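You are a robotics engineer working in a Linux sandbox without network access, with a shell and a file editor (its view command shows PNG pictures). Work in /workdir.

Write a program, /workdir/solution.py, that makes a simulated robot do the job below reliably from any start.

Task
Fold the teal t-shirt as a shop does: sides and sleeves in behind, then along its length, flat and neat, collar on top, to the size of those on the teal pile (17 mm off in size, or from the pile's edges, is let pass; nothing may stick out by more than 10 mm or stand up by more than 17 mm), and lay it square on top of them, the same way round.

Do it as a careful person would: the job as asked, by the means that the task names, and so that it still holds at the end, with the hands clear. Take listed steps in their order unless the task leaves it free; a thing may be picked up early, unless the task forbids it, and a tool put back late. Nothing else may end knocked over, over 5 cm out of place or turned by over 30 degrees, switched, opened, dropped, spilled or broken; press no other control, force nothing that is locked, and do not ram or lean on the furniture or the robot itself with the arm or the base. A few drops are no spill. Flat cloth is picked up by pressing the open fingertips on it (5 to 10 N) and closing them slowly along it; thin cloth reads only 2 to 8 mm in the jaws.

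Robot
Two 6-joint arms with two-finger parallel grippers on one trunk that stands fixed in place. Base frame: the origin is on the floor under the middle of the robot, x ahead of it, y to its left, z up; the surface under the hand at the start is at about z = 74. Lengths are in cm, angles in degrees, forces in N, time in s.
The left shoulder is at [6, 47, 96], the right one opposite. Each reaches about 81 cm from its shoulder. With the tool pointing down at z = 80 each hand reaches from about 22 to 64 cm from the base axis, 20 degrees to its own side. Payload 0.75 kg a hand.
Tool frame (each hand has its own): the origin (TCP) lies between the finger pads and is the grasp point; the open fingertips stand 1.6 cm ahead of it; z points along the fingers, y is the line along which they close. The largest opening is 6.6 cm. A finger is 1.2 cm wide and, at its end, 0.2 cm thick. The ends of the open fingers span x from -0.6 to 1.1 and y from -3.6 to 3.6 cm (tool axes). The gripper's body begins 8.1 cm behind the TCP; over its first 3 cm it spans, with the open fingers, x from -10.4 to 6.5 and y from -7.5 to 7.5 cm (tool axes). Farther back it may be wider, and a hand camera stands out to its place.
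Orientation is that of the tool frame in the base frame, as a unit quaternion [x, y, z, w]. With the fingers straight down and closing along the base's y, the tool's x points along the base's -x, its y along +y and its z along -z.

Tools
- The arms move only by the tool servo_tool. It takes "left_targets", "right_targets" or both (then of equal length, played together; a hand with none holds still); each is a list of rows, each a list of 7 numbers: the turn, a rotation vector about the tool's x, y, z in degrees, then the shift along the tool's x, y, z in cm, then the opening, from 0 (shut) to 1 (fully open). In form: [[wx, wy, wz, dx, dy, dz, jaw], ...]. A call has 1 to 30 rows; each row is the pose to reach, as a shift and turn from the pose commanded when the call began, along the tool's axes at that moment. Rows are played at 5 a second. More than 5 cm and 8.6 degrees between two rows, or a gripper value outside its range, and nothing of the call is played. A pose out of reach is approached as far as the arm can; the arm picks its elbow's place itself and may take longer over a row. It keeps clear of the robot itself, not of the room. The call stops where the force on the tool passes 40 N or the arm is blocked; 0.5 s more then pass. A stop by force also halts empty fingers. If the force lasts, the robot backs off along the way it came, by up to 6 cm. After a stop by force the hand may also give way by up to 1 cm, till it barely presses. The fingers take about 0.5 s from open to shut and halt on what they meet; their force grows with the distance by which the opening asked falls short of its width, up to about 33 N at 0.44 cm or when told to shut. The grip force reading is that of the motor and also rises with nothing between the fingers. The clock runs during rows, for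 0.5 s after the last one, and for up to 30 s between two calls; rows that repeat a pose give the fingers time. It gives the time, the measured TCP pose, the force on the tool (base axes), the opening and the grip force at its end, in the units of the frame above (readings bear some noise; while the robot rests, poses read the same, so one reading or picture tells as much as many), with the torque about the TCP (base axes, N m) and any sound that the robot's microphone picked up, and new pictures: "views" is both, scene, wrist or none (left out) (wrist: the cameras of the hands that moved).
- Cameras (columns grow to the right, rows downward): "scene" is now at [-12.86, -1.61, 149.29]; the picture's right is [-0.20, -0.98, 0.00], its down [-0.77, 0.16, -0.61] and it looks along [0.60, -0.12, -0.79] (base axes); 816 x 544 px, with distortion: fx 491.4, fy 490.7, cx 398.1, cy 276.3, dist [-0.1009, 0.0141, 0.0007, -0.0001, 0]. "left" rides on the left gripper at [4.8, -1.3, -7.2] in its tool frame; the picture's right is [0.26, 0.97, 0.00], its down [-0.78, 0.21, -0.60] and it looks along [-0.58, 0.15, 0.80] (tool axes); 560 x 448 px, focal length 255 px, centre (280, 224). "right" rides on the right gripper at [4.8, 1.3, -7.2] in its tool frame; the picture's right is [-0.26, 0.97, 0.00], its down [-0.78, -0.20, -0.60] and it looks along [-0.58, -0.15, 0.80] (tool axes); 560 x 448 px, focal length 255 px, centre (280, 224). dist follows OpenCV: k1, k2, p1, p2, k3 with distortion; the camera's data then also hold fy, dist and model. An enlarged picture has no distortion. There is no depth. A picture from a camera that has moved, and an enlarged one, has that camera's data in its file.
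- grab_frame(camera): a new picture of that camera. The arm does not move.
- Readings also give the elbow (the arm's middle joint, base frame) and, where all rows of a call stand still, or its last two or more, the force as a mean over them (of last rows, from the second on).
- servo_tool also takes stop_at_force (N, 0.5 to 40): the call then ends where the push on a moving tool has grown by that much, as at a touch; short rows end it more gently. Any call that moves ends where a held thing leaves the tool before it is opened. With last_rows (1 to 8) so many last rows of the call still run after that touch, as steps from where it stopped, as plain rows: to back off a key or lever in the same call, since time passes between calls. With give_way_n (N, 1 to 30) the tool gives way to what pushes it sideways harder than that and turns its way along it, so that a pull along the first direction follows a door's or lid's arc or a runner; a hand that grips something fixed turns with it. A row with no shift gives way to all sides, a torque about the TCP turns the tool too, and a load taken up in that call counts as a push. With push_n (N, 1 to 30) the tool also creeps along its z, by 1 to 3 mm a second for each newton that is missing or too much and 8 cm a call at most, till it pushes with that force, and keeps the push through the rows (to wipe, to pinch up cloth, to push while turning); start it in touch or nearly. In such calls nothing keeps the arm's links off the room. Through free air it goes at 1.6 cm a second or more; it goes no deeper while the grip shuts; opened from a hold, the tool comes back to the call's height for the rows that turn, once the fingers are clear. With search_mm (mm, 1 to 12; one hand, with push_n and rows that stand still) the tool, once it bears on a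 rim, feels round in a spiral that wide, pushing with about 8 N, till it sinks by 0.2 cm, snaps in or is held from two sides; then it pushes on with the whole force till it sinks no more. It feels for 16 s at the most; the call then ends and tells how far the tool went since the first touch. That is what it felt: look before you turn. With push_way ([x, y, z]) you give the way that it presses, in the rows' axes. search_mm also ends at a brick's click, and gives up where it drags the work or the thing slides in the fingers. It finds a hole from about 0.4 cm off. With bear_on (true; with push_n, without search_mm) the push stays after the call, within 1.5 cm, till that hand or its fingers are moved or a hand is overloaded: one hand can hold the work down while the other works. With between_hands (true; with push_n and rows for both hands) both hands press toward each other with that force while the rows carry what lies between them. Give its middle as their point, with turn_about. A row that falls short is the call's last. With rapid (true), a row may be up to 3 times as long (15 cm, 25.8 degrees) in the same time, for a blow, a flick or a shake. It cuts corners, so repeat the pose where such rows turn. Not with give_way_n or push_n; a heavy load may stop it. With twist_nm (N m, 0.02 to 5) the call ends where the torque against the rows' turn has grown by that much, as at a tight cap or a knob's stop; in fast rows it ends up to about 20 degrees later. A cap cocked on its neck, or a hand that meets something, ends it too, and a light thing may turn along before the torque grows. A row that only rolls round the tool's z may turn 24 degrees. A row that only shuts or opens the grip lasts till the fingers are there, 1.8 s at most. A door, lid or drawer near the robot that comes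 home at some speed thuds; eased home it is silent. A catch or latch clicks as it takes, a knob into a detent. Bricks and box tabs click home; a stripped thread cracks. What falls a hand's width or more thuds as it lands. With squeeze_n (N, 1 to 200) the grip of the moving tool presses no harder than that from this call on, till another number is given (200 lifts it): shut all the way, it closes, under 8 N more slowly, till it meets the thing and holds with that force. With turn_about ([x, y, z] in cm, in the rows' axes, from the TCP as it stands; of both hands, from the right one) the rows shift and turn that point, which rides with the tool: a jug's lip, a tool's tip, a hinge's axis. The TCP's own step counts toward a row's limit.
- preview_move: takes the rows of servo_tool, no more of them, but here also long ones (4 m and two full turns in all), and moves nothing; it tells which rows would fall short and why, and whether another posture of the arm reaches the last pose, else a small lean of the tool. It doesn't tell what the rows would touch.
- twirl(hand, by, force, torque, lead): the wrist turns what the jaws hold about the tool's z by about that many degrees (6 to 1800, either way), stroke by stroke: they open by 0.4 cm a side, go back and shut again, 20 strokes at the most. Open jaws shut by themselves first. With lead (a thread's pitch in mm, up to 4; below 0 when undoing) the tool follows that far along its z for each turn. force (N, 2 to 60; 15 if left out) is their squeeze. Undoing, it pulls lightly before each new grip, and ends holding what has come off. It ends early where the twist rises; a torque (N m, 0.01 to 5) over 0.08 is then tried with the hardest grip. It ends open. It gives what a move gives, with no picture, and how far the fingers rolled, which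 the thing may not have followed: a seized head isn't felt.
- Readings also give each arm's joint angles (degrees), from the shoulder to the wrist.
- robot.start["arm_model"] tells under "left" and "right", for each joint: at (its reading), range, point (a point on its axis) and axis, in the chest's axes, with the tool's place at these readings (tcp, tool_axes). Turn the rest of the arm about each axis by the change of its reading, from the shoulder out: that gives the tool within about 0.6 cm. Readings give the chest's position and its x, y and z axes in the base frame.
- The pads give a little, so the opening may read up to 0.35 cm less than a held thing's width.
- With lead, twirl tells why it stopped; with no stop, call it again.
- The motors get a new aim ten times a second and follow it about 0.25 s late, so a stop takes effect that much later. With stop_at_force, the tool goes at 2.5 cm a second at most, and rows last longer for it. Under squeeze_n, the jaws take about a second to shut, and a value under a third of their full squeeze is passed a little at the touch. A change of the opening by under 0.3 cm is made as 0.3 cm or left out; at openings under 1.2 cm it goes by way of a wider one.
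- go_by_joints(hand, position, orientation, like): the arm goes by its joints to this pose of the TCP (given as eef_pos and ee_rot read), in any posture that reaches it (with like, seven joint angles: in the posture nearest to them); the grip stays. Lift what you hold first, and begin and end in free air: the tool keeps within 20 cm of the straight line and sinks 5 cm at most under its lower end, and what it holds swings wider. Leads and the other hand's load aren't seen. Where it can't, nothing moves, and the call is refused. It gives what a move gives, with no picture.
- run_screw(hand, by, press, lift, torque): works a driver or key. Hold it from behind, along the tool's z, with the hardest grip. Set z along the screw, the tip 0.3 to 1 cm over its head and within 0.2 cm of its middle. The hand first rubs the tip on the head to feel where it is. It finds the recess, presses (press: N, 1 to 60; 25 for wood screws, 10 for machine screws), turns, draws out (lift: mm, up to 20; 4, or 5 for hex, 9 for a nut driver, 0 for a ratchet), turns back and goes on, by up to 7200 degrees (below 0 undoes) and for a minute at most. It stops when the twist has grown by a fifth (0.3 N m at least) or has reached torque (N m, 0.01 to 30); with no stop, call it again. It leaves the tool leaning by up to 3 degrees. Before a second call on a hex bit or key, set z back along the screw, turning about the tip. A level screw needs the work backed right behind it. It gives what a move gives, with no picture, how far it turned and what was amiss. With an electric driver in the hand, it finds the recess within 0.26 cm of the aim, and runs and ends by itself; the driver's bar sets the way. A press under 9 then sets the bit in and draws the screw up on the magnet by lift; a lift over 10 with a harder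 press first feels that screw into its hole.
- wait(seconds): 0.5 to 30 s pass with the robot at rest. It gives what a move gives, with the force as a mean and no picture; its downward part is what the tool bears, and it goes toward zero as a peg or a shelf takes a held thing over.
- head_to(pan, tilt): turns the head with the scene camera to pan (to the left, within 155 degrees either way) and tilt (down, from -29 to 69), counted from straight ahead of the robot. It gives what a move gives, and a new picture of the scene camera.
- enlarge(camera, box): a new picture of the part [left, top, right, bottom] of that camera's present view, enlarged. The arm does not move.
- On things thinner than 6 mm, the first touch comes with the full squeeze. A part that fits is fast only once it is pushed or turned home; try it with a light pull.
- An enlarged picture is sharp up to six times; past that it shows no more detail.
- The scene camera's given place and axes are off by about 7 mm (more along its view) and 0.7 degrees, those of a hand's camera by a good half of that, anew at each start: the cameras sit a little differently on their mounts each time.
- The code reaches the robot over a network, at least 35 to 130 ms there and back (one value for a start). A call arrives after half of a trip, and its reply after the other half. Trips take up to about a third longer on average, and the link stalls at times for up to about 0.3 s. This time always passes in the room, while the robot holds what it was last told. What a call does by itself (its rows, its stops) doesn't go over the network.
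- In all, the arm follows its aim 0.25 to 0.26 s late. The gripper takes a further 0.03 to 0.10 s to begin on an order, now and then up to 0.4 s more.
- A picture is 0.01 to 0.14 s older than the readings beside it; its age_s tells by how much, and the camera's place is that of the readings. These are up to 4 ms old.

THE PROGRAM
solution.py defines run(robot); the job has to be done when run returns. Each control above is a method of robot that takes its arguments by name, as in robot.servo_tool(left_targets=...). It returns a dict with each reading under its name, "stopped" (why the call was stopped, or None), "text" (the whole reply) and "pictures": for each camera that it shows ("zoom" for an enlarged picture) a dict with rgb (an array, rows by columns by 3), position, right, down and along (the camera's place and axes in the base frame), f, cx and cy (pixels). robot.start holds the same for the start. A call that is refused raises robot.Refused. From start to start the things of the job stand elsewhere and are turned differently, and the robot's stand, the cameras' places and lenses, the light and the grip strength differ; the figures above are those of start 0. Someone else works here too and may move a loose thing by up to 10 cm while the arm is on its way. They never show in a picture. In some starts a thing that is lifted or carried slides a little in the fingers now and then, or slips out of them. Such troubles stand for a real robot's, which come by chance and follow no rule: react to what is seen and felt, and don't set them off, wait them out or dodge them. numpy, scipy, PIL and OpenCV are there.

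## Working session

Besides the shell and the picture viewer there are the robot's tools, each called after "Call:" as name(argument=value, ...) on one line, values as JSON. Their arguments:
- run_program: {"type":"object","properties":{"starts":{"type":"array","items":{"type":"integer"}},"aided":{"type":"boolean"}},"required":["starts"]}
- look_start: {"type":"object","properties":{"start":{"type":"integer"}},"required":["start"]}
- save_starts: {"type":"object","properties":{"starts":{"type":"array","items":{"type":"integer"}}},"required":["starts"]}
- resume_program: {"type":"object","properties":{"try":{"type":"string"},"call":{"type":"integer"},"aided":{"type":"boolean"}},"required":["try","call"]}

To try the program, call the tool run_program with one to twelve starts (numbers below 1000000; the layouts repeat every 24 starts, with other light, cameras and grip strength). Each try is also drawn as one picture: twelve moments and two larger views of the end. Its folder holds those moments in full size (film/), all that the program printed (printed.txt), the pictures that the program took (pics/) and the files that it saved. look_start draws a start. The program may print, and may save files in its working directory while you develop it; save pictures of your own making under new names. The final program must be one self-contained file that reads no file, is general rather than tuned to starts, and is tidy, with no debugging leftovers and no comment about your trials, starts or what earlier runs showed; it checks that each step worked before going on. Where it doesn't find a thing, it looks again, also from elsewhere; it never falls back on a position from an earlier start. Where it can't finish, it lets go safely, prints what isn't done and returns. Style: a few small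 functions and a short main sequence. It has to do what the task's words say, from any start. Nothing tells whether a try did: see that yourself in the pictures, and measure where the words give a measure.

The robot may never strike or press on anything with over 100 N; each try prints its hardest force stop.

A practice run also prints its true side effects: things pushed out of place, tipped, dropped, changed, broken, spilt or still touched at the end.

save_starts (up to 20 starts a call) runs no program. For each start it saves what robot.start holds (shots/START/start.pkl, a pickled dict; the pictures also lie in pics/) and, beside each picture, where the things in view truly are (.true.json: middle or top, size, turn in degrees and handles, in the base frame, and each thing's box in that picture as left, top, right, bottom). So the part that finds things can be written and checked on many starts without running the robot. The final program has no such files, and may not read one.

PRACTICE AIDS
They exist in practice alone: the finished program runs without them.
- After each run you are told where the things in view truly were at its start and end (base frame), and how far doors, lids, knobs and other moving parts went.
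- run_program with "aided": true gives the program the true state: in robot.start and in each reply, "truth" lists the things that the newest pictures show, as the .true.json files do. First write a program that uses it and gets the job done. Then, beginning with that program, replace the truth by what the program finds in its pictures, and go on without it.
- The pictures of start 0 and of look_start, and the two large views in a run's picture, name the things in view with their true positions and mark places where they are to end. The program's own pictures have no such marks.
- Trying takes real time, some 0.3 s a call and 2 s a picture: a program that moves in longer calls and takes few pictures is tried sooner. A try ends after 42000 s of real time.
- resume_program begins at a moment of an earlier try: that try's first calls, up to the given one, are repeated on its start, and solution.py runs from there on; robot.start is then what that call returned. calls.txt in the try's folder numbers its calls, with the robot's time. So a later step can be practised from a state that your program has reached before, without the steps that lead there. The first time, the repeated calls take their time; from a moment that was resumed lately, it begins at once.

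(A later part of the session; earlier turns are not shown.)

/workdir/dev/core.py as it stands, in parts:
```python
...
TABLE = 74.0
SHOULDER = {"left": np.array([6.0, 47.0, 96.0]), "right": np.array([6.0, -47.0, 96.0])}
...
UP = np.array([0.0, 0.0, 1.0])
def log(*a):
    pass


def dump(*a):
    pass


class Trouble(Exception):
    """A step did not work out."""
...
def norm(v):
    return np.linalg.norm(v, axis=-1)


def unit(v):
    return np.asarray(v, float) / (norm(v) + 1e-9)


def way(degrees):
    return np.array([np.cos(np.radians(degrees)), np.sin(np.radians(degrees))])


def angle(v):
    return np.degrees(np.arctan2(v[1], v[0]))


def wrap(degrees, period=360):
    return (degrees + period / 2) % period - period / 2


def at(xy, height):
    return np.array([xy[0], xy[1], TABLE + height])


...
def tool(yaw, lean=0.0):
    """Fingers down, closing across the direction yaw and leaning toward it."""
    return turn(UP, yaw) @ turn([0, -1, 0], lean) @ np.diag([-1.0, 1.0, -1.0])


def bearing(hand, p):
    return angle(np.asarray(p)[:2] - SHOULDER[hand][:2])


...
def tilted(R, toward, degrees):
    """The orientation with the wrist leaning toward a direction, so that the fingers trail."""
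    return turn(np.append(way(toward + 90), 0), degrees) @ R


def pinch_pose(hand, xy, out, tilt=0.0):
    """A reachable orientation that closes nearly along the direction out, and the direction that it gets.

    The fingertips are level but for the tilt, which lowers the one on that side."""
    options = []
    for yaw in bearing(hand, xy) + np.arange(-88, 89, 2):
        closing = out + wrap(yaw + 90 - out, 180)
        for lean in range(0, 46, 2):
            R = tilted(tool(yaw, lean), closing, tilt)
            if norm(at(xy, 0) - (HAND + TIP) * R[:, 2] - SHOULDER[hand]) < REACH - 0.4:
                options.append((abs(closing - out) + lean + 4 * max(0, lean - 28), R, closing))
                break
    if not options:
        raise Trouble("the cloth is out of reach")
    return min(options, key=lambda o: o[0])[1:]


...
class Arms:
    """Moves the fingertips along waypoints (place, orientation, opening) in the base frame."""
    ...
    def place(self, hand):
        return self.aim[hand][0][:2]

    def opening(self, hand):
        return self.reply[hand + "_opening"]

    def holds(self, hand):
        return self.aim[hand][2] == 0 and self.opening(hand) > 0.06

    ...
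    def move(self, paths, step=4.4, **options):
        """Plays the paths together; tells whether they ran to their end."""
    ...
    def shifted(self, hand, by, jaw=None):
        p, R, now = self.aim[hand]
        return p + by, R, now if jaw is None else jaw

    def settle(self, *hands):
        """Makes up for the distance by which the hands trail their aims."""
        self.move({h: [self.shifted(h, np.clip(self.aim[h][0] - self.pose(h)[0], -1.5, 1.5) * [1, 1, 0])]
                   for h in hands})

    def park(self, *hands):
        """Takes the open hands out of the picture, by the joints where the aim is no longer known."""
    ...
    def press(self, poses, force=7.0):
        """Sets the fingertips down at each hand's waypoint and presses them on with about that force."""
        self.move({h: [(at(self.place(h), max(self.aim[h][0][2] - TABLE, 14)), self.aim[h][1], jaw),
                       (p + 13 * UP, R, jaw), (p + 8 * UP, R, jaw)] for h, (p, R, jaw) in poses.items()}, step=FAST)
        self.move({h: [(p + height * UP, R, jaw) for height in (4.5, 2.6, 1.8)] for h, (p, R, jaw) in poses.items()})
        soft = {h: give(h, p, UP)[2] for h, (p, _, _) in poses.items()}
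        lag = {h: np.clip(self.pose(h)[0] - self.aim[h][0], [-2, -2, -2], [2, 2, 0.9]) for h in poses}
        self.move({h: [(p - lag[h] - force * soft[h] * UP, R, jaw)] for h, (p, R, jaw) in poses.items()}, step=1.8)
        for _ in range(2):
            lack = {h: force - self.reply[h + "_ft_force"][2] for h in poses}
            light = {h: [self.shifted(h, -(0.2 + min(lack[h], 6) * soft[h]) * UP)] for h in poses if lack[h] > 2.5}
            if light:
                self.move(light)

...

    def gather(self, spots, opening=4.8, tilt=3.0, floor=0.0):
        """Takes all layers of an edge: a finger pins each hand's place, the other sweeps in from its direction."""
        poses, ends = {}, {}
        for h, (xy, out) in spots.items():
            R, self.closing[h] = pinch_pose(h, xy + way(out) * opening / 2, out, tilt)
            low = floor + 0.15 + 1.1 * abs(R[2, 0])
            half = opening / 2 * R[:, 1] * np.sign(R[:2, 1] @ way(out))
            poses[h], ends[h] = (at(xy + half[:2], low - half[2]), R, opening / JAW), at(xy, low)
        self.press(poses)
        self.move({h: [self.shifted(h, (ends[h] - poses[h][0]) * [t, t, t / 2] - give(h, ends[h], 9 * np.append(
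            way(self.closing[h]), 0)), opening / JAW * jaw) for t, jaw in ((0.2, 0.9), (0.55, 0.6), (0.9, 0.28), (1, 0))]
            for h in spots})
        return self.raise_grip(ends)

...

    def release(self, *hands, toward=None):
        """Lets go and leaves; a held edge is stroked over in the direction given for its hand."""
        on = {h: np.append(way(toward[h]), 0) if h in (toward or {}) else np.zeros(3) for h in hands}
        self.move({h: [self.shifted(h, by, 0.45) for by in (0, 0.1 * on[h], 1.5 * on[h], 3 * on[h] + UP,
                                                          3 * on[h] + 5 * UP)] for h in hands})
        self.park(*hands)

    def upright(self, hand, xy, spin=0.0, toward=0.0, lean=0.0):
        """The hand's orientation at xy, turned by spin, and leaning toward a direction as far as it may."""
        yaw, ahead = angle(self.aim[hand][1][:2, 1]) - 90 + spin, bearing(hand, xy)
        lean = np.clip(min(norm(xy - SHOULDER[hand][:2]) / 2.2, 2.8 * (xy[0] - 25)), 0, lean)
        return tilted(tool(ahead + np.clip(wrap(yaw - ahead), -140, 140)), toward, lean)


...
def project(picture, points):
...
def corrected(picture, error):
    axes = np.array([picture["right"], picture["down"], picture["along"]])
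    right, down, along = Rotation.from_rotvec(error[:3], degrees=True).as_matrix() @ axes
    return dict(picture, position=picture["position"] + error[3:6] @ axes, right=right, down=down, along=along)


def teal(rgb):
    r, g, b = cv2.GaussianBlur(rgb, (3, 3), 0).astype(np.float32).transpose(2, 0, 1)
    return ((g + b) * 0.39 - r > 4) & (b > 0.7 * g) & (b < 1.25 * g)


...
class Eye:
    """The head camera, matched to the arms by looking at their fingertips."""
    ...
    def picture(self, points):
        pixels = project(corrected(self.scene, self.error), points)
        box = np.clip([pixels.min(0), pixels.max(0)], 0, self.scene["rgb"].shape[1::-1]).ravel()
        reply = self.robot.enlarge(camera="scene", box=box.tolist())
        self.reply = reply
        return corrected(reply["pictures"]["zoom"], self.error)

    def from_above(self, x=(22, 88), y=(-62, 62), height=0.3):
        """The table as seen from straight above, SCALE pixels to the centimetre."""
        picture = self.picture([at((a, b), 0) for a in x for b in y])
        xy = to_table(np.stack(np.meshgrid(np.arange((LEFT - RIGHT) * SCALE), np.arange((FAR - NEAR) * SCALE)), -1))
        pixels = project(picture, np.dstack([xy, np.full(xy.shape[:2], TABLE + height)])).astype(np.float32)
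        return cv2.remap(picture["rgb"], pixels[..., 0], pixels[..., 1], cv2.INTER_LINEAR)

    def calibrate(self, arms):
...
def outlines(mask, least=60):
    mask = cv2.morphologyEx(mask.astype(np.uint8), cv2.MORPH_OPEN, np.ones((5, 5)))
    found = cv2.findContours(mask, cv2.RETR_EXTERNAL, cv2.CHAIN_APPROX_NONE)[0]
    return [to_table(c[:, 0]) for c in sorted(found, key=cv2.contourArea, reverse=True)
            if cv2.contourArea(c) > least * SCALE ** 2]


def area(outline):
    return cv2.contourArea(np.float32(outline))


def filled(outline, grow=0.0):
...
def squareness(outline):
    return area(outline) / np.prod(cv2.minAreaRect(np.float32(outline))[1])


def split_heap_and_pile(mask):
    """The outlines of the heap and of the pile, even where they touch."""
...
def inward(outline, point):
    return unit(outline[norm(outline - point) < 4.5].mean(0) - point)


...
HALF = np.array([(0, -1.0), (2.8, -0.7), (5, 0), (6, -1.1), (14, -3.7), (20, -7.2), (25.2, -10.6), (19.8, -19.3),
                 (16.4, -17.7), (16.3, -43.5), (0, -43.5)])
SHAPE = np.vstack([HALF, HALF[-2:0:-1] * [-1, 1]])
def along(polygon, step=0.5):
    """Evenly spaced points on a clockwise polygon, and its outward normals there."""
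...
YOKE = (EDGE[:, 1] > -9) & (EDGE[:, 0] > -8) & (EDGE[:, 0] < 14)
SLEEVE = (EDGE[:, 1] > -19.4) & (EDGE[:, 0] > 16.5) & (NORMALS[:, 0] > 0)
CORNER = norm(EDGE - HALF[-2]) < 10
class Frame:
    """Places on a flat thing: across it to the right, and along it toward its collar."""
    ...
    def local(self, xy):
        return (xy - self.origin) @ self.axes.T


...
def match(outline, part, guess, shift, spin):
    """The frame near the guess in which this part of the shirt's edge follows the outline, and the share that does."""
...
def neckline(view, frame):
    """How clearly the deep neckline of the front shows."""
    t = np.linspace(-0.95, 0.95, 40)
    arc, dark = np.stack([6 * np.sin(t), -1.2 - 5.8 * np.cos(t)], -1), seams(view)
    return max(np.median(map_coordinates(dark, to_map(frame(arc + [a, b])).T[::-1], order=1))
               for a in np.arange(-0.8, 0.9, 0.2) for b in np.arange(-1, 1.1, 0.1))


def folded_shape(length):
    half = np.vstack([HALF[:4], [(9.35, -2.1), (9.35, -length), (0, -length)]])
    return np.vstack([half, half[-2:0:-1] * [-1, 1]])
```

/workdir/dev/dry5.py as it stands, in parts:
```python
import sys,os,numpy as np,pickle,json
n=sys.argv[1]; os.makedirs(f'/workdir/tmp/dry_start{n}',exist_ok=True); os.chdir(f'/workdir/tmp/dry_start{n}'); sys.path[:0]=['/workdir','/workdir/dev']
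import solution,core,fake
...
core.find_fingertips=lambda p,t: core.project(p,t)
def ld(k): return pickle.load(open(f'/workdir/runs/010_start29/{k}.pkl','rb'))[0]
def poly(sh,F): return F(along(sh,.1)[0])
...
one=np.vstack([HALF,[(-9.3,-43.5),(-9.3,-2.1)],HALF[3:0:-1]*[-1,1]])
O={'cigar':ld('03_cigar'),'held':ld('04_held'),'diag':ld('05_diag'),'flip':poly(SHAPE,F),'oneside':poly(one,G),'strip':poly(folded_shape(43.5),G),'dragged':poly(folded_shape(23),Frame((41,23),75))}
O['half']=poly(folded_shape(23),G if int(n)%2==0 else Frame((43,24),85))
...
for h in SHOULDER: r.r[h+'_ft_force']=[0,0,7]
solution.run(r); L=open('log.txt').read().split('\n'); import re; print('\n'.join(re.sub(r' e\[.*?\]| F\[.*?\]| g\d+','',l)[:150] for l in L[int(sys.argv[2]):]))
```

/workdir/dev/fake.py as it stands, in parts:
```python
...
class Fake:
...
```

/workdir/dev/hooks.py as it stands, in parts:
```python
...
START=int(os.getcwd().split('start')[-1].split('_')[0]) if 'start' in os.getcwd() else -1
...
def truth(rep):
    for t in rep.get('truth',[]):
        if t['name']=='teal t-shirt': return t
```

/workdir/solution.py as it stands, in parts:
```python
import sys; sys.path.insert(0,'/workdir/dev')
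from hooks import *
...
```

```bash
cd /workdir; python3 - <<'E'
s=open('/workdir/dev/core.py').read()
s=s.replace('''def pinch_pose(hand, xy, out, tilt=0.0):''','''def pinch_pose(hand, xy, out, tilt=0.0, stance=None):''')
s=s.replace('''    options = []
    for yaw in bearing''','''    if stance:
        return tilted(tool(out + stance[0], stance[1]), out, tilt), out
    options = []
    for yaw in bearing''')
s=s.replace("def gather(self, spots, opening=4.8, tilt=3.0, floor=0.0):","def gather(self, spots, opening=4.8, tilt=3.0, floor=0.0, stances={}):")
s=s.replace("pinch_pose(h, xy + way(out) * opening / 2, out, tilt)","pinch_pose(h, xy + way(out) * opening / 2, out, tilt, stances.get(h))")
s=s.replace("def release(self, *hands, toward=None):","def release(self, *hands, toward=None, stroke=3.0):")
s=s.replace("""(0, 0.1 * on[h], 1.5 * on[h], 3 * on[h] + UP,
                                                          3 * on[h] + 5 * UP)]""","""(0, 0.1 * on[h], stroke / 2 * on[h], stroke * on[h] + UP,
                                                          stroke * on[h] + 5 * UP)]""")
s=s.replace("np.clip(wrap(yaw - ahead), -140, 140)","np.clip(wrap(yaw - ahead), -155, 155)")
open('/workdir/dev/core.py','w').write(s)
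E
cat > dev/b6.py <<'E'
import sys; sys.path.insert(0,'/workdir/dev')
from hooks import *
from core import *
from hooks import log, dump
K=START%12; SV=K%4; TV=K%3
HANDS=('right','left'); FOLD=9.3; LEN=22.9; TOP=4.2
class J: pass
def need(ok,why):
    if not ok: raise Trouble(why)
    if J.arms.reply['time']>300: raise Trouble('time')
def look(tag,height=.3):
    eye=J.eye; view=eye.from_above(); mask=teal(view)
    for o in outlines(mask,300):
        if abs(area(o)/area(J.pile)-1)<.08 and norm(o.mean(0)-J.pile.mean(0))<13 and squareness(o)>.8:
            if norm(o.mean(0)-J.pile.mean(0))>.7: log('PILE MOVED',o.mean(0)-J.pile.mean(0))
            J.pile=o
    mask&=~filled(J.pile,.7)
    mask&=~filled(J.pile,3)|(cv2.morphologyEx(np.uint8(mask),cv2.MORPH_OPEN,np.ones((18,18)))>0)
    o=outlines(mask)[0]; c=corrected(eye.scene,eye.error)['position']
    o=o+(c[:2]-o)*(height-.3)/(c[2]-TABLE)
    t=truth(eye.reply); dump(tag,view,o,t,eye.error,J.pile); log(tag,'area',round(area(o)),'top_z',t and t['top_z'])
    return view,o
def close_up(c,tag,r=1):
    p=J.eye.picture([at(c+[a*r,b*r],z) for a in(-16,16) for b in(-18,18) for z in (0,6)]); dump(tag,p['rgb'],{k:v for k,v in p.items() if k!='rgb'},truth(J.eye.reply))
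def across(o,p):
    into=inward(o,p); return p+2.6*into,angle(into)+90
def insist(grip,spots,**k):
    arms=J.arms
    for n in range(3):
        if grip(spots,**k): return
        log('MISS',{h:arms.opening(h) for h in spots}); arms.release(*spots)
        spots={h:(xy-.7*way(d)*(grip==arms.gather),d) for h,(xy,d) in spots.items()}
    raise Trouble('no grip')
def drag(A,B,H=54):
    arms=J.arms; A,B=np.array(A,float),np.array(B,float); p,R,_=arms.aim['left']
    top=(at(A,H),tool(bearing('left',A),45),0); M=B-8*unit(B-A)
    need(arms.move({'left':[(p+12*UP,R,0),top,top]}) and
         arms.move({'left':[(at(M,6),tool(bearing('left',M),10),0),(at(B,2.5),tool(bearing('left',B)),0)]}) and arms.holds('left'),'drag')
def lay2(top,end,H,stretch,drop=0,lean=18,low=4.5,step=3.6):
    arms=J.arms; gap=arms.place('left')-arms.place('right'); D=norm(gap)+stretch; log('D',D)
    def poses(v,height):
        pts={'right':np.array(v[:2],float),'left':v[:2]+D*way(v[2])}
        return {h:(at(pts[h],height),arms.upright(h,pts[h],wrap(v[2]-angle(gap)),v[2]+90,lean),0) for h in HANDS}
    top,end=np.array(top,float),np.array(end,float)
    a=poses(top,H); a2=poses(top+.04*(end-top),H-drop); b=poses(top+.86*(end-top),low); c=poses(end,1.5)
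    need(arms.move({h:[arms.shifted(h,10*UP),a[h],a[h]] for h in HANDS},views='scene') and arms.move({h:[a2[h],b[h],c[h]] for h in HANDS},step=step) and all(map(arms.holds,HANDS)),'lay')
def fold_over(goals,toward,lean,floor,arches,pause=False):
    arms=J.arms; paths={}
    for h,(xy,spin) in goals.items():
        p=arms.place(h); paths[h]=[]
        for a in (40,90,135,180):
            t=(1-way(a)[0])/2; q=p+(xy-p)*t
            paths[h].append((at(q,max(2.5*(a<90),arches[h]*way(a)[1]+(floor+.6)*t)),arms.upright(h,q,spin*t,toward,lean*t),0))
    for part in ((slice(0,2),slice(2,4)) if pause else (slice(0,4),)):
        need(arms.move({h:p[part] for h,p in paths.items()},step=2.8,views='both' if pause else 'none'),'fold')
    arms.settle(*goals)
def parts(o,guess):
    F,q=match(o,YOKE|SLEEVE,guess,16,24); top,q1=match(o,YOKE,F,4,9); low,q2=match(o,CORNER,F,16,39); arm,q3=match(o,SLEEVE,top,7,21)
    log('parts',np.round([q,*top.origin,top.heading,q1]),[round(v,2) for v in(q,q1,q2,q3)],round(low.heading),F.local(low(16.3,-43.5))-[16.3,-43.5],round(arm.heading),top.local(arm(25.2,-10.6))-[25.2,-10.6])
    return top,low,arm,(q,q1,q2,q3)
def diagonal(o):
    arms=J.arms
    insist(arms.pinch,{'left':across(o,o[norm(o-SHOULDER['left'][:2]).argmin()])}); drag((62,46),(30,4)); arms.release('left')
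    _,o=look('cigar'); target=o[norm(o-[30,4]).argmax()]
    for n in range(3):
        insist(arms.pinch,{'left':across(o,target)}); drag((29,-6),(49,50))
        _,o=look('held'); d=norm(o-[49,50]); log('length',d.max())
        insist(arms.pinch,{'right':across(o,o[d.argmax()])})
        lay2((62,-1,90),(29,0,86),36,2); arms.release('left')
        view,o=look('diag'); F,q=match(o,YOKE|SLEEVE,Frame((50,37),42),16,27); log('fit',F.origin,F.heading,q,neckline(view,F))
        if q>.72: return F
        arms.release('right'); target=o[np.where(o[:,1]>10,o[:,0],0).argmax()]
    raise Trouble('no diag')
def spread(o):
    arms=J.arms; y0=J.y0; F=diagonal(o)
    insist(arms.pinch,{'left':(F(12,-4.8),F.heading-90)})
    for n in range(4):
        lay2((65,y0-4,73),(27.5,y0+1,81),42,1.0,3); arms.release(*HANDS)
        view,o=look('flip'); top,low,arm,q=parts(o,Frame((44,y0+40),81)); face=neckline(view,top); log('face',face); close_up(top(0,-4),'z_collar',.55)
        need(q[0]>.55,'no flip fit')
        if face>.028 and q[1]>.75 and q[2]>.85: return top,low
        if q[2]>.7: spot=low(14.3,-41.5),low.heading-90
        else: p=o[norm(o-top(19,-46)).argmin()]; spot=p+2.6*inward(o,p),top.heading-90
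        insist(arms.pinch,{'right':spot,'left':(top(12,-4.8),top.heading-90)})
    raise Trouble('not flat')
def near_side(top,low,heading=89):
    arms=J.arms; y0=J.y0; m=16.3-2.8
    insist(arms.gather,{'right':(low(m,-41.6),low.heading-90)})
    insist(arms.pinch,{'left':(top(9.1,-3.9),top.heading-90)})
    line=heading-np.degrees(np.arctan2(m-FOLD+2.3,37.7))
    lay2((65,y0-4,72),(26,y0,line),41,max(.7,38.4-norm(arms.place('left')-arms.place('right'))) if abs(wrap(low.heading-top.heading))<12 else 38.6-norm(arms.place('left')-arms.place('right')),5)
    skew=wrap(arms.closing['right']-low.heading+90)
    fold_over({'right':(arms.pose('right')[0][:2]+(2*(m-FOLD)+1.4)*way(heading-90),2*skew)},heading-90,10,.6,{'right':4.5})
    arms.release(*HANDS,toward={'left':heading+90,'right':heading-90})
def side_line(l,side,lo,hi):
    ds=np.arange(lo,hi,1.); xs=[side*max(side*l[abs(l[:,1]-d)<.6,0],default=0) for d in ds]
    b,a=np.polyfit(ds,xs,1); log('edge',side,np.round(xs[::3],1)); return a,b
def far_side():
    arms=J.arms; view,o=look('oneside'); top,low,arm,q=parts(o,Frame((42,J.y0+40),87)); log('face',neckline(view,top)); close_up(top(0,-22),'z_oneside',1.2)
    F=Frame(top.origin,angle(top.origin-low(0,-43.5))); a,b=side_line(F.local(o),-1,-40,-7)
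    A,B=F(max(a-8*b+18.7,8.8),-8),F(a-40*b+18.7,-40); line=Frame(A,angle(A-B))
    sleeve=[(arm(20.1,-13.5),arm.heading-122),(arm(20,-14),line.heading-90),(arm(20.1,-13.5),arm.heading-122),(arm(18.6,-16),line.heading-90)][SV]
    insist(arms.gather,{'right':(low(16.3-2.8,-41.6),low.heading-90),'left':sleeve}); goals={}; arches={}
    for h in HANDS:
        u,v=line.local(arms.place(h)); goals[h]=line(-u+1.0,v),np.clip(2*wrap(line.heading-90-arms.closing[h]),-90,90); arches[h]=u+1
    if SV==2: arches['left']=4.5
    fold_over(goals,line.heading+90,25,1.0,arches,True); arms.release(*HANDS,toward={h:line.heading+90 for h in HANDS})
    return F.heading
def box(o,heading):
    F=Frame(o.mean(0),heading)
    for _ in range(2):
        l=F.local(o); lo,hi=l[:,1].min(),l[:,1].max(); (a1,b1),(a2,b2)=(side_line(l,s,lo+3.5,hi-4) for s in (-1,1))
        F=Frame(F((a1+a2)/2,0),F.heading-np.degrees(np.arctan((b1+b2)/2)))
    l=F.local(o); hi=l[:,1].max(); lo=np.median(l[(abs(l[:,0])<7)&(l[:,1]<l[:,1].min()+4),1]); log('box',F(0,hi),F.heading,hi-lo,a2-a1,np.ptp(l,axis=0))
    return Frame(F(0,hi),F.heading),hi-lo,a2-a1
def end_spots(o,F,W,bite):
    l=F.local(o); u=max(W/2-2.3,6.8)
    return {h:(F(s*u,l[abs(l[:,0]-s*u)<.6,1].min()+bite),F.heading+180) for h,s in (('right',-1),('left',1))}
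def half(heading):
    arms=J.arms; view,o=look('strip',.6); F,L,W=box(o,heading); close_up(F(0,-18),'z_strip',1.2); H=F.heading
    spots=end_spots(o,F,W,2.8); insist(arms.gather,spots,stances={'right':(270,-8)})
    fold=F.local(np.array([F(0,-40)[0],max(-5,J.pile[:,1].max()+4)]))[1]; uv={h:F.local(spots[h][0])*[1.02,1] for h in HANDS}
    def pose(h,d,z):
        xy=F(uv[h][0],d+uv[h][1]+L-2.8); return at(xy,z),arms.upright(h,xy,0,H+90,8*(h=='right')),0
    need(arms.move({h:[pose(h,fold-6.5,20)] for h in HANDS},step=2.6,views='scene'),'predrag')
    _,o=look('drawn',.6); l=F.local(o); c=l[abs(l[:,0])<8,1].max(); log('collar',c,fold+LEN)
    if abs(c-fold-LEN)>6: c=fold+LEN
    g=c-(2*22.6+.9-L)-3.1; f=c-22.6
    need(arms.move({h:[pose(h,f+4,15),pose(h,g-4,6.5),pose(h,g,2.3)] for h in HANDS},step=2.6,views='both') and all(map(arms.holds,HANDS)),'half'); arms.settle(*HANDS)
    arms.release(*HANDS,toward={h:H for h in HANDS},stroke=4)
    view,o=look('half',1.0); F,L,W=box(o,H); close_up(F(0,-11),'z_half')
    return o,F,L,W
def carry(F,L,P,over,bite=4.2):
    arms=J.arms; H=F.heading; insist(arms.gather,{'right':(F(0,-L+bite),H+180)},opening=bite+2,tilt=12)
    ell=L-bite; back=P.heading+180; end=P(0,-LEN/2-L/2+bite); p=arms.place('right'); spin=wrap(P.heading-arms.closing['right'])
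    over=min(over,max(0,(76-end[0])/way(P.heading)[0]-ell-1)); log('over',over)
    up=lambda xy,z,sp,lean:(at(xy,z),arms.upright('right',xy,sp,back,lean),0); on=lambda d,z,lean=0:up(end-d*way(back),z,spin,lean)
    q=p+.6*ell*way(H); path=[up(q,ell,0,0),up(q,ell+9,0,0),on(ell+1+over,ell+9),on(ell+1+over,ell+9)]
    path2=[on(ell+1,ell+5.5),on(4,TOP+4,20),on(0,TOP+1.5,20)] if over<3 else [on(ell+1+over,ell+1.5),on(ell-1,max(TOP+7,ell+2-over-2),10),on(6,TOP+4,20),on(0,TOP+1.5,20)]
    need(arms.move({'right':path},step=3,views='both') and arms.move({'right':path2},step=2.5,views='both'),'carry'); arms.settle('right')
    arms.release('right',toward={'right':back},stroke=4.5)
def turn_over(o,F,L,W):
    arms=J.arms; spots=end_spots(o,F,W,3.2); insist(arms.gather,spots,stances={'right':(90,20)},opening=5.2,tilt=8)
    ell=L-3.2; ys=max(3,J.pile[:,1].max()+13.5); u=norm(spots['left'][0]-spots['right'][0])/2+.2; M=F(0,-L+3.2+.6*ell); yaw0={h:angle(arms.aim[h][1][:2,1])-90 for h in HANDS}
    def poses(c,z,spin,lean=0):
        d=F.heading-90+spin; out={}
        for h,s in (('right',-1),('left',1)):
            R=tool(yaw0[h]+spin,20 if h=='right' else -8*min(1,spin/45)); out[h]=at(c+s*u*way(d),z),tilted(R,180,lean),0
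        return out
    S=180-F.heading; A=np.array([34+ell+5,ys]); B=np.array([34,ys])
    a=[poses(M,ell,0),poses(M,ell+4,0),poses((M+A)/2,ell+4,S/2),poses(A,ell+4,S),poses(A,ell+4,S)]; b=[poses(A,ell+1.5,S),poses(B+[5,0],4,S,12),poses(B,1.8,S,12)]
    need(arms.move({h:[p[h] for p in a] for h in HANDS},step=3,views='scene') and arms.move({h:[p[h] for p in b] for h in HANDS},step=2.6),'turn')
    arms.release(*HANDS,toward={h:180 for h in HANDS},stroke=3.5)
    view,o=look('turned',1.0); F,L,W=box(o,0); close_up(F(0,-11),'z_turned'); return F,L,W
def slide(F,L,W,P,bite=3.2):
    arms=J.arms; u=W/2-bite; b=16
    insist(arms.gather,{'right':(F(u,-L/2-.5),F.heading-90)},opening=bite+2,tilt=8)
    w0,w1=F(u-b,-L/2-.5),P(u-b,-LEN/2-.5); n=norm(w1-w0); d0,d1=way(F.heading-90),way(P.heading-90); t=np.linspace(0,1,41)[:,None]
    w=(2*t**3-3*t*t+1)*w0+(t**3-2*t*t+t)*n*d0*.7+(3*t*t-2*t**3)*w1+(t**3-t*t)*n*d1*1.2
    d=np.gradient(w,axis=0); d[0],d[-1]=d0,d1; d/=norm(d)[:,None]; hand=w+b*d
    s=np.append(0,np.cumsum(norm(np.diff(hand,axis=0)))); rem=s[-1]-s; log('path',np.round(hand[::8]),s[-1])
    z=np.minimum(np.interp(rem,[0,4,11,20,32],[TOP+1.6,TOP+2.4,10.5,10.5,3]),2.5+1.6*s)
    ks=sorted(set(np.searchsorted(s,np.append(np.arange(3,s[-1]-1.5,3),s[-1]-1e-6))))
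    path=[(at(hand[k],z[k]),arms.upright('right',hand[k],wrap(angle(d[k])-F.heading+90),angle(d[k]),15),0) for k in ks]
    cut=sum(rem[k]>13 for k in ks)
    need(arms.move({'right':path[:cut]},views='both') and arms.move({'right':path[cut:]},views='both'),'slide'); arms.settle('right')
    arms.release('right',toward={'right':P.heading-90},stroke=3.5)
def run(robot):
    log('variant',dict(SV=SV,TV=TV))
    J.arms=arms=Arms(robot); arms.park('left','right'); J.eye=eye=Eye(robot); eye.calibrate(arms); log('err',eye.error)
    view=eye.from_above(); o,J.pile=split_heap_and_pile(teal(view)); dump('start',view,o,J.pile,eye.reply.get('truth'),eye.scene,eye.error,eye.first.get('truth'))
    ts=[t for t in robot.start['truth']+eye.first['truth']+eye.reply['truth'] if 'folded' in t['name']]
    t=max(ts,key=lambda t:t['centre'][2]) if ts else dict(centre=np.append(J.pile.mean(0),77),yaw=-90); h=t['yaw']+90; log('pile',t['centre'],h)
    P=Frame(t['centre'][:2]+11.45*way(h),h); J.y0=max(1,J.pile[:,1].max()+6.5); close_up(P(0,-11),'z_pile'); c0=J.pile.mean(0)
    try:
        top,low=spread(o); near_side(top,low); o,F,L,W=half(far_side()); P=Frame(P.origin+J.pile.mean(0)-c0,h)
        if TV==0: slide(*turn_over(o,F,L,W),P)
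        else: carry(F,L,P,(0,14)[TV-1])
    except Trouble as e: log('TROUBLE',e); print(e); arms.release(*HANDS)
    v=eye.from_above(height=6); t=truth(eye.reply); dump('end',v,t); log('END',t and (t['top_z'],P.local(np.array(t['corners'])[:,:2]).round(1).tolist(),P.local(np.array(t['neck'][:2])))); close_up(P(0,-11),'z_end')
    q=P(0,-11.5)+22*way(P.heading+90); q[0]=max(q[0],30)
    arms.move({'right':[(at(q,22),tool(P.heading-90),1),(at(q,7),tool(P.heading-90,10),1)]},step=8,views='wrist')
    arms.park('right')
E
cp dev/b6.py solution.py
cat > dev/dry6.py <<'E'
import sys,os,numpy as np,pickle,json
n=sys.argv[1]; os.makedirs(f'/workdir/tmp/dry_start{n}',exist_ok=True); os.chdir(f'/workdir/tmp/dry_start{n}'); sys.path[:0]=['/workdir','/workdir/dev']
import solution,core,fake
from core import *
core.find_fingertips=lambda p,t: core.project(p,t)
def ld(k): return pickle.load(open(f'/workdir/runs/010_start29/{k}.pkl','rb'))[0]
def poly(sh,F): return F(along(sh,.1)[0])
one=np.vstack([HALF,[(-9.3,-43.5),(-9.3,-2.1)],HALF[3:0:-1]*[-1,1]])
def look(tag,h=0):
    y=solution.J.y0; F=Frame((45,y+41),81); G=Frame((40,y+41.5),88); yf=max(-5,solution.J.pile[:,1].max()+4); G2=Frame((39.3,yf+23),88)
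    O={'cigar':ld('03_cigar'),'held':ld('04_held'),'diag':ld('05_diag'),'flip':poly(SHAPE,F),'oneside':poly(one,G),'strip':poly(folded_shape(43.5),G),'drawn':poly(folded_shape(23),G2),'half':poly(folded_shape(23),G2),'turned':poly(folded_shape(23),Frame((54,max(3,solution.J.pile[:,1].max()+13.5)),0))}
    solution.log('==',tag); return np.zeros((740,1360,3),'u1'),O[tag]
solution.look=look; solution.neckline=lambda v,F:.05
r=fake.Fake(int(n)%24)
import glob
ts=[t for t in json.load(open(glob.glob(f'/workdir/shots/{int(n)%24}/pics/*scene.true.json')[0]))] if glob.glob(f'/workdir/shots/{int(n)%24}/pics/*scene.true.json') else []
r.start['truth']=r.r['truth']=[t for t in ts if 'folded' in t['name']]
for h in SHOULDER: r.r[h+'_ft_force']=[0,0,7]
solution.run(r); L=open('log.txt').read().split('\n'); import re
k=[i for i,l in enumerate(L) if sys.argv[2] in l][0]
print('\n'.join(re.sub(r' e\[.*?\]| F\[.*?\]| g\d+','',l)[:150] for l in L[k:] if 'dump' not in l and 'edge' not in l))
E
ls shots/0 shots/0/pics; python3 dev/dry6.py 15 '== flip'
```

```text
shots/0:
pics
start.pkl

shots/0/pics:
000_left.json
000_left.png
000_left.true.json
000_right.json
000_right.png
000_right.true.json
000_scene.json
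000_scene.png
000_scene.true.jsonTraceback (most recent call last):
  File "/workdir/dev/dry6.py", line 17, in <module>
    r.start['truth']=r.r['truth']=[t for t in ts if 'folded' in t['name']]
                                                                ~^^^^^^^^
TypeError: string indices must be integers, not 'str'
```

```bash
cd /workdir; head -c 600 shots/0/pics/000_scene.true.json; echo; python3 - <<'E'
s=open('/workdir/dev/dry6.py').read()
s=s.replace("ts=[t for t in json.load(open(glob.glob(f'/workdir/shots/{int(n)%24}/pics/*scene.true.json')[0]))] if","ts=[t for v in json.load(open(glob.glob(f'/workdir/shots/{int(n)%24}/pics/*scene.true.json')[0])).values() if isinstance(v,list) for t in v] if")
open('/workdir/dev/dry6.py','w').write(s)
E
python3 dev/dry6.py 15 '== flip'
```

```text
{"time_s": 0.0, "things": [{"name": "teal t-shirt", "centre": [38.5, -2.7, 76.2], "corners": [[27.5, -0.2, 75.5], [35.3, -11.7, 75.6], [49.5, -3.7, 75.0], [37.6, 10.2, 74.5]], "top_z": 80.5, "own_corners": [[32.9, -3.0, 74.3], [39.1, -2.3, 74.2], [39.3, -9.7, 74.1], [38.6, 9.6, 74.1]], "lies_open": 0.22, "neck": [44.0, -1.1, 74.2], "box": [279, 261, 401, 363]}, {"name": "folded teal t-shirt", "centre": [39.9, -35.2, 77.1], "size": [18.9, 22.9, 2.1], "yaw": -103.0, "tilt": 0, "foot_top_z": [76.1, 78.2], "box": [466, 226, 568, 319]}, {"name": "folded teal t-shirt", "centre": [40.9, -35.3, 75.0],
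the cloth is out of reach
[3] == flip
[4] parts [ 1. 45. 67. 81.  1.] [np.float64(0.8), np.float64(0.6), np.float64(1.0), np.float64(1.0)] 81 [ 0.08 -0.06] 81 [0.04 0.05]
[4] face 0.05
[4] TROUBLE the cloth is out of reach
  t=94.3 | r [ 24. -64.  43.] lean0 o2.97 | l [24. 64. 43.] lean0 o2.97 
  t=95.2 | r [ 24. -64.  38.] lean0 o6.60 | l [24. 64. 38.] lean0 o6.60 
[5] END None
  t=99.9 | r [64.9  4.7  7. ] lean71 o6.60 
  t=102.8 | r [ 24. -64.  38.] lean0 o6.60 
```

```bash
cd /workdir; python3 - <<'E'
s=open('/workdir/dev/dry6.py').read()
s=s.replace("for h in SHOULDER: r.r","""t=max(r.start['truth'],key=lambda t:t['centre'][2]); h=t['yaw']+90; PP=Frame(t['centre'][:2]+11.45*way(h),h)
solution.split_heap_and_pile=lambda m:(poly(folded_shape(20),Frame((55,15),0)),poly(folded_shape(23),PP))
for h in SHOULDER: r.r""")
open('/workdir/dev/dry6.py','w').write(s)
E
python3 dev/dry6.py 15 '== flip'; python3 dev/dry6.py 2 '== oneside'
```

```text
[2] == flip
[3] parts [ 1. 45. 47. 81.  1.] [np.float64(1.0), np.float64(1.0), np.float64(1.0), np.float64(1.0)] 81 [ 0.07 -0.05] 81 [ 0.02 -0.03]
[3] face 0.05
  t=93.7 | r [53.9  2.   8.9] lean34 o4.80 
  t=94.8 | r [53.9  2.   2.7] lean34 o4.80 
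  t=95.7 | r [53.9  2.   0.1] lean34 o4.80 
  t=97.0 | r [50.1  4.7  0. ] lean34 o0.30 
  t=97.9 | r [51.9  3.3  3.3] lean34 o0.30 
  t=100.0 | l [53.4 41.3  8.3] lean0 o4.60 
  t=101.1 | l [53.4 41.3  2.1] lean0 o4.60 
  t=102.0 | l [53.4 41.3 -0.1] lean0 o4.60 
  t=102.7 | l [53.4 41.3 -0.1] lean0 o0.30 
  t=103.6 | l [53.4 41.3  2.8] lean0 o0.30 
[3] D 38.74263293161721
  t=106.7 | r [65.   1.6 41. ] lean87 o0.30 | l [77.  38.4 41. ] lean67 o0.30 
  t=111.0 | r [26.   5.6  1.5] lean3 o0.30 | l [33.2 43.6  1.5] lean12 o0.30 
  t=113.3 | r [35.8  5.4  1.2] lean10 o0.30 
  t=114.0 | r [35.8  5.4  1.2] lean10 o0.30 
  t=115.5 | r [38.8  5.3  6.2] lean13 o2.97 | l [30.2 43.7  6.5] lean12 o2.97 
  t=118.2 | r [ 24. -64.  38.] lean0 o6.60 | l [24. 64. 38.] lean0 o6.60 
[4] == oneside
[4] parts [ 1. 40. 47. 88.  1.] [np.float64(1.0), np.float64(1.0), np.float64(1.0), np.float64(1.0)] 88 [ 0.05 -0.08] 88 [ 0.05 -0.  ]
[4] face 0.05
  t=121.1 | r [54.   3.4  9. ] lean38 o4.80 | l [60.5 30.3  8.3] lean3 o4.80 
  t=122.2 | r [54.   3.4  2.8] lean38 o4.80 | l [60.5 30.3  2.1] lean3 o4.80 
  t=123.1 | r [54.   3.4  0.1] lean38 o4.80 | l [60.5 30.3 -0.3] lean3 o4.80 
  t=124.4 | r [50.3  6.5  0. ] lean38 o0.30 | l [57.3 30.3 -0.4] lean3 o0.30 
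  t=125.3 | r [52.1  5.   3.3] lean38 o0.30 | l [58.1 30.4  2.7] lean3 o0.30 
  t=127.4 | r [48.4  5.1  6. ] lean26 o0.30 | l [49.3 30.7 11.1] lean13 o0.30 
  t=129.3 | r [44.8  5.2  1.6] lean27 o0.30 | l [40.6 31.1  1.6] lean17 o0.30 
  t=130.0 | r [44.8  5.2  1.6] lean27 o0.30 | l [40.6 31.1  1.6] lean17 o0.30 
  t=131.5 | r [41.8  5.3  6.6] lean27 o2.97 | l [37.6 31.2  6.6] lean17 o2.97 
  t=134.6 | r [ 24. -64.  38.] lean0 o6.60 | l [24. 64. 38.] lean0 o6.60 
[5] == strip
[5] box [40.   47.04] 88.00000006891385 43.484782614652005 18.700000754983442 [18.7  43.48]
  t=138.3 | r [31.5  4.2  8.4] lean9 o4.80 | l [45.6  3.7  8.4] lean7 o4.80 
  t=139.4 | r [31.5  4.2  2.2] lean9 o4.80 | l [45.6  3.7  2.2] lean7 o4.80 
  t=140.3 | r [31.5  4.2 -0.1] lean9 o4.80 | l [45.6  3.7 -0.2] lean7 o4.80 
  t=141.6 | r [31.2  7.5 -0.2] lean9 o0.30 | l [46.1  7.3 -0.3] lean7 o0.30 
  t=142.5 | r [31.5  6.6  2.8] lean9 o0.30 | l [45.6  6.1  2.8] lean7 o0.30 
  t=144.6 | r [31.1 -3.2 20. ] lean8 o0.30 | l [45.4 -3.7 20. ] lean23 o0.30 
[5] == drawn
[5] collar -21.011637015132834 -21.106716532137973
  t=147.7 | r [31.9 20.6  2.3] lean41 o0.30 | l [46.3 20.1  2.3] lean0 o0.30 
  t=148.4 | r [31.9 20.6  2.3] lean41 o0.30 | l [46.3 20.1  2.3] lean0 o0.30 
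  t=150.1 | r [32.  24.6  7.3] lean55 o2.97 | l [46.4 24.1  7.3] lean0 o2.97 
  t=154.0 | r [ 24. -64.  38.] lean0 o6.60 | l [24. 64. 38.] lean0 o6.60 
[5] == half
[5] box [39.3  26.04] 88.00000000000144 22.984782608695777 18.700000000006042 [18.7  22.98]
  t=156.7 | r [31.5  3.9  8.9] lean21 o5.20 | l [45.5  3.5  8.7] lean14 o5.20 
  t=157.8 | r [31.5  3.9  2.7] lean21 o5.20 | l [45.5  3.5  2.5] lean14 o5.20 
  t=158.7 | r [31.5  3.9  0.3] lean21 o5.20 | l [45.5  3.5  0.1] lean14 o5.20 
  t=160.0 | r [31.2  7.4  0.1] lean21 o0.30 | l [46.2  7.2 -0. ] lean14 o0.30 
  t=160.9 | r [31.6  6.5  3. ] lean21 o0.30 | l [45.7  6.   2.9] lean14 o0.30 
  t=166.2 | r [58.8  5.3 23.8] lean56 o0.30 | l [58.8 19.8 23.8] lean16 o0.30 
  t=169.7 | r [34.   5.3  1.8] lean23 o0.30 | l [34.  19.8  1.8] lean14 o0.30 
  t=171.2 | r [30.5  5.3  6.8] lean23 o2.97 | l [30.5 19.8  6.8] lean14 o2.97 
  t=174.1 | r [ 24. -64.  38.] lean0 o6.60 | l [24. 64. 38.] lean0 o6.60 
[6] == turned
[6] box [53.98 12.55] 4.5040995711613185e-15 22.984782608695653 18.700000000000003 [18.7  22.98]
  t=176.8 | r [42.   3.8  8.7] lean12 o5.20 
  t=177.9 | r [42.   3.8  2.5] lean11 o5.20 
  t=178.8 | r [42.   3.8 -0. ] lean11 o5.20 
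  t=180.1 | r [41.4  7.6 -0.2] lean18 o0.30 
  t=181.0 | r [42.   6.4  2.8] lean18 o0.30 
[6] path [[ 42.   6.]
 [ 55.   6.]
 [ 62.   2.]
 [ 66.  -5.]
 [ 64. -14.]
 [ 51. -20.]] 53.756559709256535
  t=185.5 | r [ 64.4 -14.3  10.5] lean28 o0.30 
  t=187.6 | r [ 51.4 -19.8   5.8] lean15 o0.30 
  t=188.3 | r [ 51.4 -19.8   5.8] lean15 o0.30 
  t=189.8 | r [ 49.7 -22.9  10.8] lean15 o2.97 
  t=191.7 | r [ 24. -64.  38.] lean0 o6.60 
[7] END None
  t=196.4 | r [64.9  4.7  7. ] lean71 o6.60 
  t=199.3 | r [ 24. -64.  38.] lean0 o6.60 

[2] == oneside
[3] parts [ 1. 40. 43. 88.  1.] [np.float64(1.0), np.float64(1.0), np.float64(1.0), np.float64(1.0)] 88 [ 0.09 -0.05] 88 [ 0.08 -0.02]
[3] face 0.05
  t=120.9 | r [54.  -1.   8.8] lean28 o4.80 | l [61.4 26.7  8.6] lean16 o4.80 
  t=122.0 | r [54.  -1.   2.6] lean28 o4.80 | l [61.4 26.7  2.4] lean16 o4.80 
  t=122.9 | r [54. -1.  0.] lean28 o4.80 | l [61.4 26.7 -0. ] lean16 o4.80 
  t=124.2 | r [50.5  1.8 -0. ] lean28 o0.30 | l [59.3 29.2 -0.1] lean16 o0.30 
  t=125.1 | r [52.1  0.4  3.2] lean28 o0.30 | l [59.7 28.3  3. ] lean16 o0.30 
  t=127.2 | r [48.4  0.5  6. ] lean17 o0.30 | l [49.4 28.7  5.3] lean13 o0.30 
  t=128.9 | r [44.8  0.7  1.6] lean25 o0.30 | l [39.2 29.   1.6] lean17 o0.30 
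  t=129.6 | r [44.8  0.7  1.6] lean25 o0.30 | l [39.2 29.   1.6] lean17 o0.30 
  t=131.1 | r [41.8  0.8  6.6] lean25 o2.97 | l [36.2 29.1  6.6] lean17 o2.97 
  t=134.2 | r [ 24. -64.  38.] lean0 o6.60 | l [24. 64. 38.] lean0 o6.60 
[3] == strip
[3] box [40.   42.48] 88.0000001364001 43.48478262048495 18.700001494318492 [18.7  43.48]
  t=137.9 | r [31.5 -0.3  8.4] lean9 o4.80 | l [45.4 -0.8  8.7] lean20 o4.80 
  t=139.0 | r [31.5 -0.3  2.2] lean9 o4.80 | l [45.4 -0.8  2.5] lean20 o4.80 
  t=139.9 | r [31.5 -0.3 -0.1] lean9 o4.80 | l [45.4 -0.8 -0. ] lean20 o4.80 
  t=141.2 | r [31.3  3.  -0.1] lean9 o0.30 | l [46.3  2.8 -0.1] lean20 o0.30 
  t=142.1 | r [31.5  2.1  2.8] lean9 o0.30 | l [45.6  1.6  3. ] lean20 o0.30 
  t=144.4 | r [ 30.9 -11.2  20. ] lean8 o0.30 | l [ 45.3 -11.7  20. ] lean40 o0.30 
[3] == drawn
[3] collar -24.509504910029698 -24.60458443228186
  t=147.5 | r [31.8 12.5  2.3] lean19 o0.30 | l [46.1 12.   2.3] lean0 o0.30 
  t=148.2 | r [31.8 12.5  2.3] lean19 o0.30 | l [46.1 12.   2.3] lean0 o0.30 
  t=149.7 | r [31.9 16.5  7.3] lean29 o2.97 | l [46.3 16.   7.3] lean0 o2.97 
  t=153.4 | r [ 24. -64.  38.] lean0 o6.60 | l [24. 64. 38.] lean0 o6.60 
[3] == half
[3] box [39.3  17.98] 88.00000000000286 22.9847826086959 18.700000000011958 [18.7  22.98]
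  t=155.9 | r [38.6 -3.8  8.8] lean12 o6.20 
  t=157.0 | r [38.6 -3.8  2.6] lean12 o6.20 
  t=157.9 | r [38.6 -3.8  0.3] lean12 o6.20 
  t=159.2 | r [38.3  0.2 -0. ] lean12 o0.30 
  t=160.1 | r [38.6 -0.8  2.7] lean12 o0.30 
[4] over 14
  t=165.8 | r [ 65.8 -25.1  27.8] lean30 o0.30 
  t=170.1 | r [ 32.2 -21.5   5.7] lean17 o0.30 
  t=170.8 | r [ 32.2 -21.5   5.7] lean17 o0.30 
  t=172.3 | r [ 27.8 -21.1  10.7] lean17 o2.97 
  t=174.6 | r [ 24. -64.  38.] lean0 o6.60 
[4] END None
  t=177.3 | r [41.7 -0.4  7. ] lean5 o6.60 
  t=179.8 | r [ 24. -64.  38.] lean0 o6.60 
```

```bash
cd /workdir; python3 - <<'E'
import json
for n in range(24):
    ts=[t for t in json.load(open(f'shots/{n}/pics/000_scene.true.json'))['things'] if 'folded' in t['name']]
    t=max(ts,key=lambda t:t['centre'][2]) if ts else None
    print(n,t and (t['centre'][:2],round(t['yaw']+90)),end='; ')
E
python3 - <<'E'
s=open('/workdir/dev/b6.py').read()
s=s.replace("stances={'right':(270,-8)}","stances={'right':(270,-np.clip(2.8*(spots['right'][0][0]-26),6,14))}").replace("H+90,8*(h=='right'))","H+90,14*(h=='right'))")
s=s.replace("'right':(90,20)","'right':(90,np.clip(5*(spots['right'][0][0]-26),16,26))").replace("20 if h=='right'","24 if h=='right'").replace("J.y0=max(1,","J.y0=max(2,")
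open('/workdir/dev/b6.py','w').write(s)
E
```

```text
0 ([39.9, -35.2], -13); 1 ([39.6, -25.3], 7); 2 ([39.5, -22.3], -6); 3 ([48.8, -43.0], -21); 4 ([46.4, -31.4], 1); 5 ([41.8, -29.6], -23); 6 ([56.6, -19.8], 14); 7 ([37.0, -35.1], 3); 8 ([40.5, -30.1], -18); 9 ([43.0, -29.7], 31); 10 ([52.2, -20.1], -14); 11 ([39.5, -34.3], 26); 12 ([49.0, -25.5], -12); 13 ([55.5, -23.8], -12); 14 ([44.9, -25.2], -14); 15 ([54.7, -14.6], -28); 16 ([40.8, -31.3], 6); 17 ([47.5, -25.6], -14); 18 ([52.2, -17.7], -12); 19 ([43.9, -29.7], -11); 20 ([41.0, -39.8], 1); 21 ([42.4, -45.6], -28); 22 ([52.6, -20.5], 31); 23 ([41.6, -23.8], -30); 
```

```bash
cd /workdir; sed -i 's/TV=K%3/TV={3:0,4:0,0:0,6:0,2:1,5:1,9:1,1:1,7:2,8:2,10:2,11:2}[K]/' dev/b6.py; cp dev/b6.py solution.py; for s in 51 52 54 60; do python3 dev/dry6.py $s '== turned' | tr '\n' ' ' | tr -s ' ' | cut -c1-700; echo; done; for s in 57 58 59; do python3 dev/dry6.py $s '== half' | tail -9 | head -5; done; cp dev/core.py dev/core_b6.py
```

```text
[5] == turned [5] box [53.98 3. ] -1.3389273924649138e-15 22.984782608695653 18.700000000000003 [18.7 22.98] t=175.8 | r [42. -5.7 8.5] lean8 o5.20 t=176.9 | r [42. -5.7 2.3] lean8 o5.20 t=177.8 | r [42. -5.7 -0. ] lean8 o5.20 t=179.1 | r [41.6 -2. -0.2] lean8 o0.30 t=180.0 | r [42. -3.2 2.7] lean8 o0.30 [5] path [[ 42. -3.] [ 49. -10.] [ 54. -18.] [ 56. -28.] [ 54. -39.] [ 46. -49.]] 53.86727371667294 t=183.5 | r [ 54.9 -37.7 10.5] lean15 o0.30 t=185.0 | r [ 46.1 -48.6 5.8] lean15 o0.30 t=185.7 | r [ 46.1 -48.6 5.8] lean15 o0.30 t=187.2 | r [ 44.9 -51.8 10.8] lean15 o2.97 t=188.7 | r [ 24. -64. 38.] lean0 o6.60 [6] END None t=191.2 | r [ 56.6 -22.4 7. ] lean8 o6.60 t=193.7 | r [ 24. -64. 38

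[5] == turned [5] box [53.98 3. ] -1.3389273924649138e-15 22.984782608695653 18.700000000000003 [18.7 22.98] t=176.4 | r [42. -5.7 8.5] lean8 o5.20 t=177.5 | r [42. -5.7 2.3] lean8 o5.20 t=178.4 | r [42. -5.7 -0. ] lean8 o5.20 t=179.7 | r [41.6 -2. -0.2] lean8 o0.30 t=180.6 | r [42. -3.2 2.7] lean8 o0.30 [5] path [[ 42. -3.] [ 44. -8.] [ 46. -15.] [ 47. -22.] [ 47. -29.] [ 46. -38.]] 35.15186114601011 t=182.7 | r [ 46.7 -23.5 10.5] lean15 o0.30 t=184.2 | r [ 46. -37.6 5.8] lean15 o0.30 t=184.9 | r [ 46. -37.6 5.8] lean15 o0.30 t=186.4 | r [ 46.1 -41.1 10.8] lean15 o2.97 t=188.1 | r [ 24. -64. 38.] lean0 o6.60 [5] END None t=190.6 | r [46. -9.4 7. ] lean10 o6.60 t=193.1 | r [ 24. -64. 38.] le

[3] == turned [3] box [53.98 5.02] 1.3389273924649138e-15 22.984782608695653 18.700000000000003 [18.7 22.98] t=176.0 | r [42. -3.7 8.5] lean8 o5.20 t=177.1 | r [42. -3.7 2.3] lean8 o5.20 t=178.0 | r [42. -3.7 -0. ] lean8 o5.20 t=179.3 | r [41.5 -0. -0.2] lean8 o0.30 t=180.2 | r [42. -1.1 2.7] lean8 o0.30 [4] path [[ 42. -1.] [ 49. -4.] [ 54. -7.] [ 57. -12.] [ 58. -19.] [ 58. -26.]] 33.10626829273685 t=182.3 | r [ 56.4 -11.7 10.5] lean18 o0.30 t=183.8 | r [ 57.6 -25.9 5.8] lean15 o0.30 t=184.5 | r [ 57.6 -25.9 5.8] lean15 o0.30 t=186.0 | r [ 58.4 -29.3 10.8] lean15 o2.97 t=187.9 | r [ 24. -64. 38.] lean0 o6.60 [4] END None t=190.8 | r [51.2 1.5 7. ] lean23 o6.60 t=193.5 | r [ 24. -64. 38.] l

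[4] == turned [4] box [53.98 3. ] -1.3389273924649138e-15 22.984782608695653 18.700000000000003 [18.7 22.98] t=176.2 | r [42. -5.7 8.5] lean8 o5.20 t=177.3 | r [42. -5.7 2.3] lean8 o5.20 t=178.2 | r [42. -5.7 -0. ] lean8 o5.20 t=179.5 | r [41.6 -2. -0.2] lean8 o0.30 t=180.4 | r [42. -3.2 2.7] lean8 o0.30 [4] path [[ 42. -3.] [ 49. -6.] [ 53. -11.] [ 55. -17.] [ 53. -25.] [ 47. -31.]] 37.63825498202805 t=182.9 | r [ 54.7 -21. 10.5] lean15 o0.30 t=184.6 | r [ 47.2 -31.4 5.8] lean15 o0.30 t=185.3 | r [ 47.2 -31.4 5.8] lean15 o0.30 t=186.8 | r [ 46.5 -34.8 10.8] lean15 o2.97 t=188.5 | r [ 24. -64. 38.] lean0 o6.60 [5] END None t=191.2 | r [53.5 -4. 7. ] lean17 o6.60 t=193.9 | r [ 24. -64. 38.] l

  t=166.4 | r [ 53.7 -23.3  27.8] lean4 o0.30 
  t=169.7 | r [ 36.7 -33.5   5.7] lean15 o0.30 
  t=170.4 | r [ 36.7 -33.5   5.7] lean15 o0.30 
  t=171.9 | r [ 32.9 -35.8  10.7] lean15 o2.97 
  t=174.6 | r [ 24. -64.  38.] lean0 o6.60 
  t=166.6 | r [ 76.  -26.   27.8] lean54 o0.30 
  t=170.7 | r [ 45.1 -18.3   5.7] lean20 o0.30 
  t=171.4 | r [ 45.1 -18.3   5.7] lean20 o0.30 
  t=172.9 | r [ 40.8 -17.2  10.7] lean20 o2.97 
  t=175.2 | r [ 24. -64.  38.] lean0 o6.60 
  t=166.2 | r [ 63.3 -22.7  27.8] lean26 o0.30 
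  t=170.5 | r [ 32.9 -37.5   5.7] lean13 o0.30 
  t=171.2 | r [ 32.9 -37.5   5.7] lean13 o0.30 
  t=172.7 | r [ 28.9 -39.5  10.7] lean13 o2.97 
  t=175.4 | r [ 24. -64.  38.] lean0 o6.60 
```

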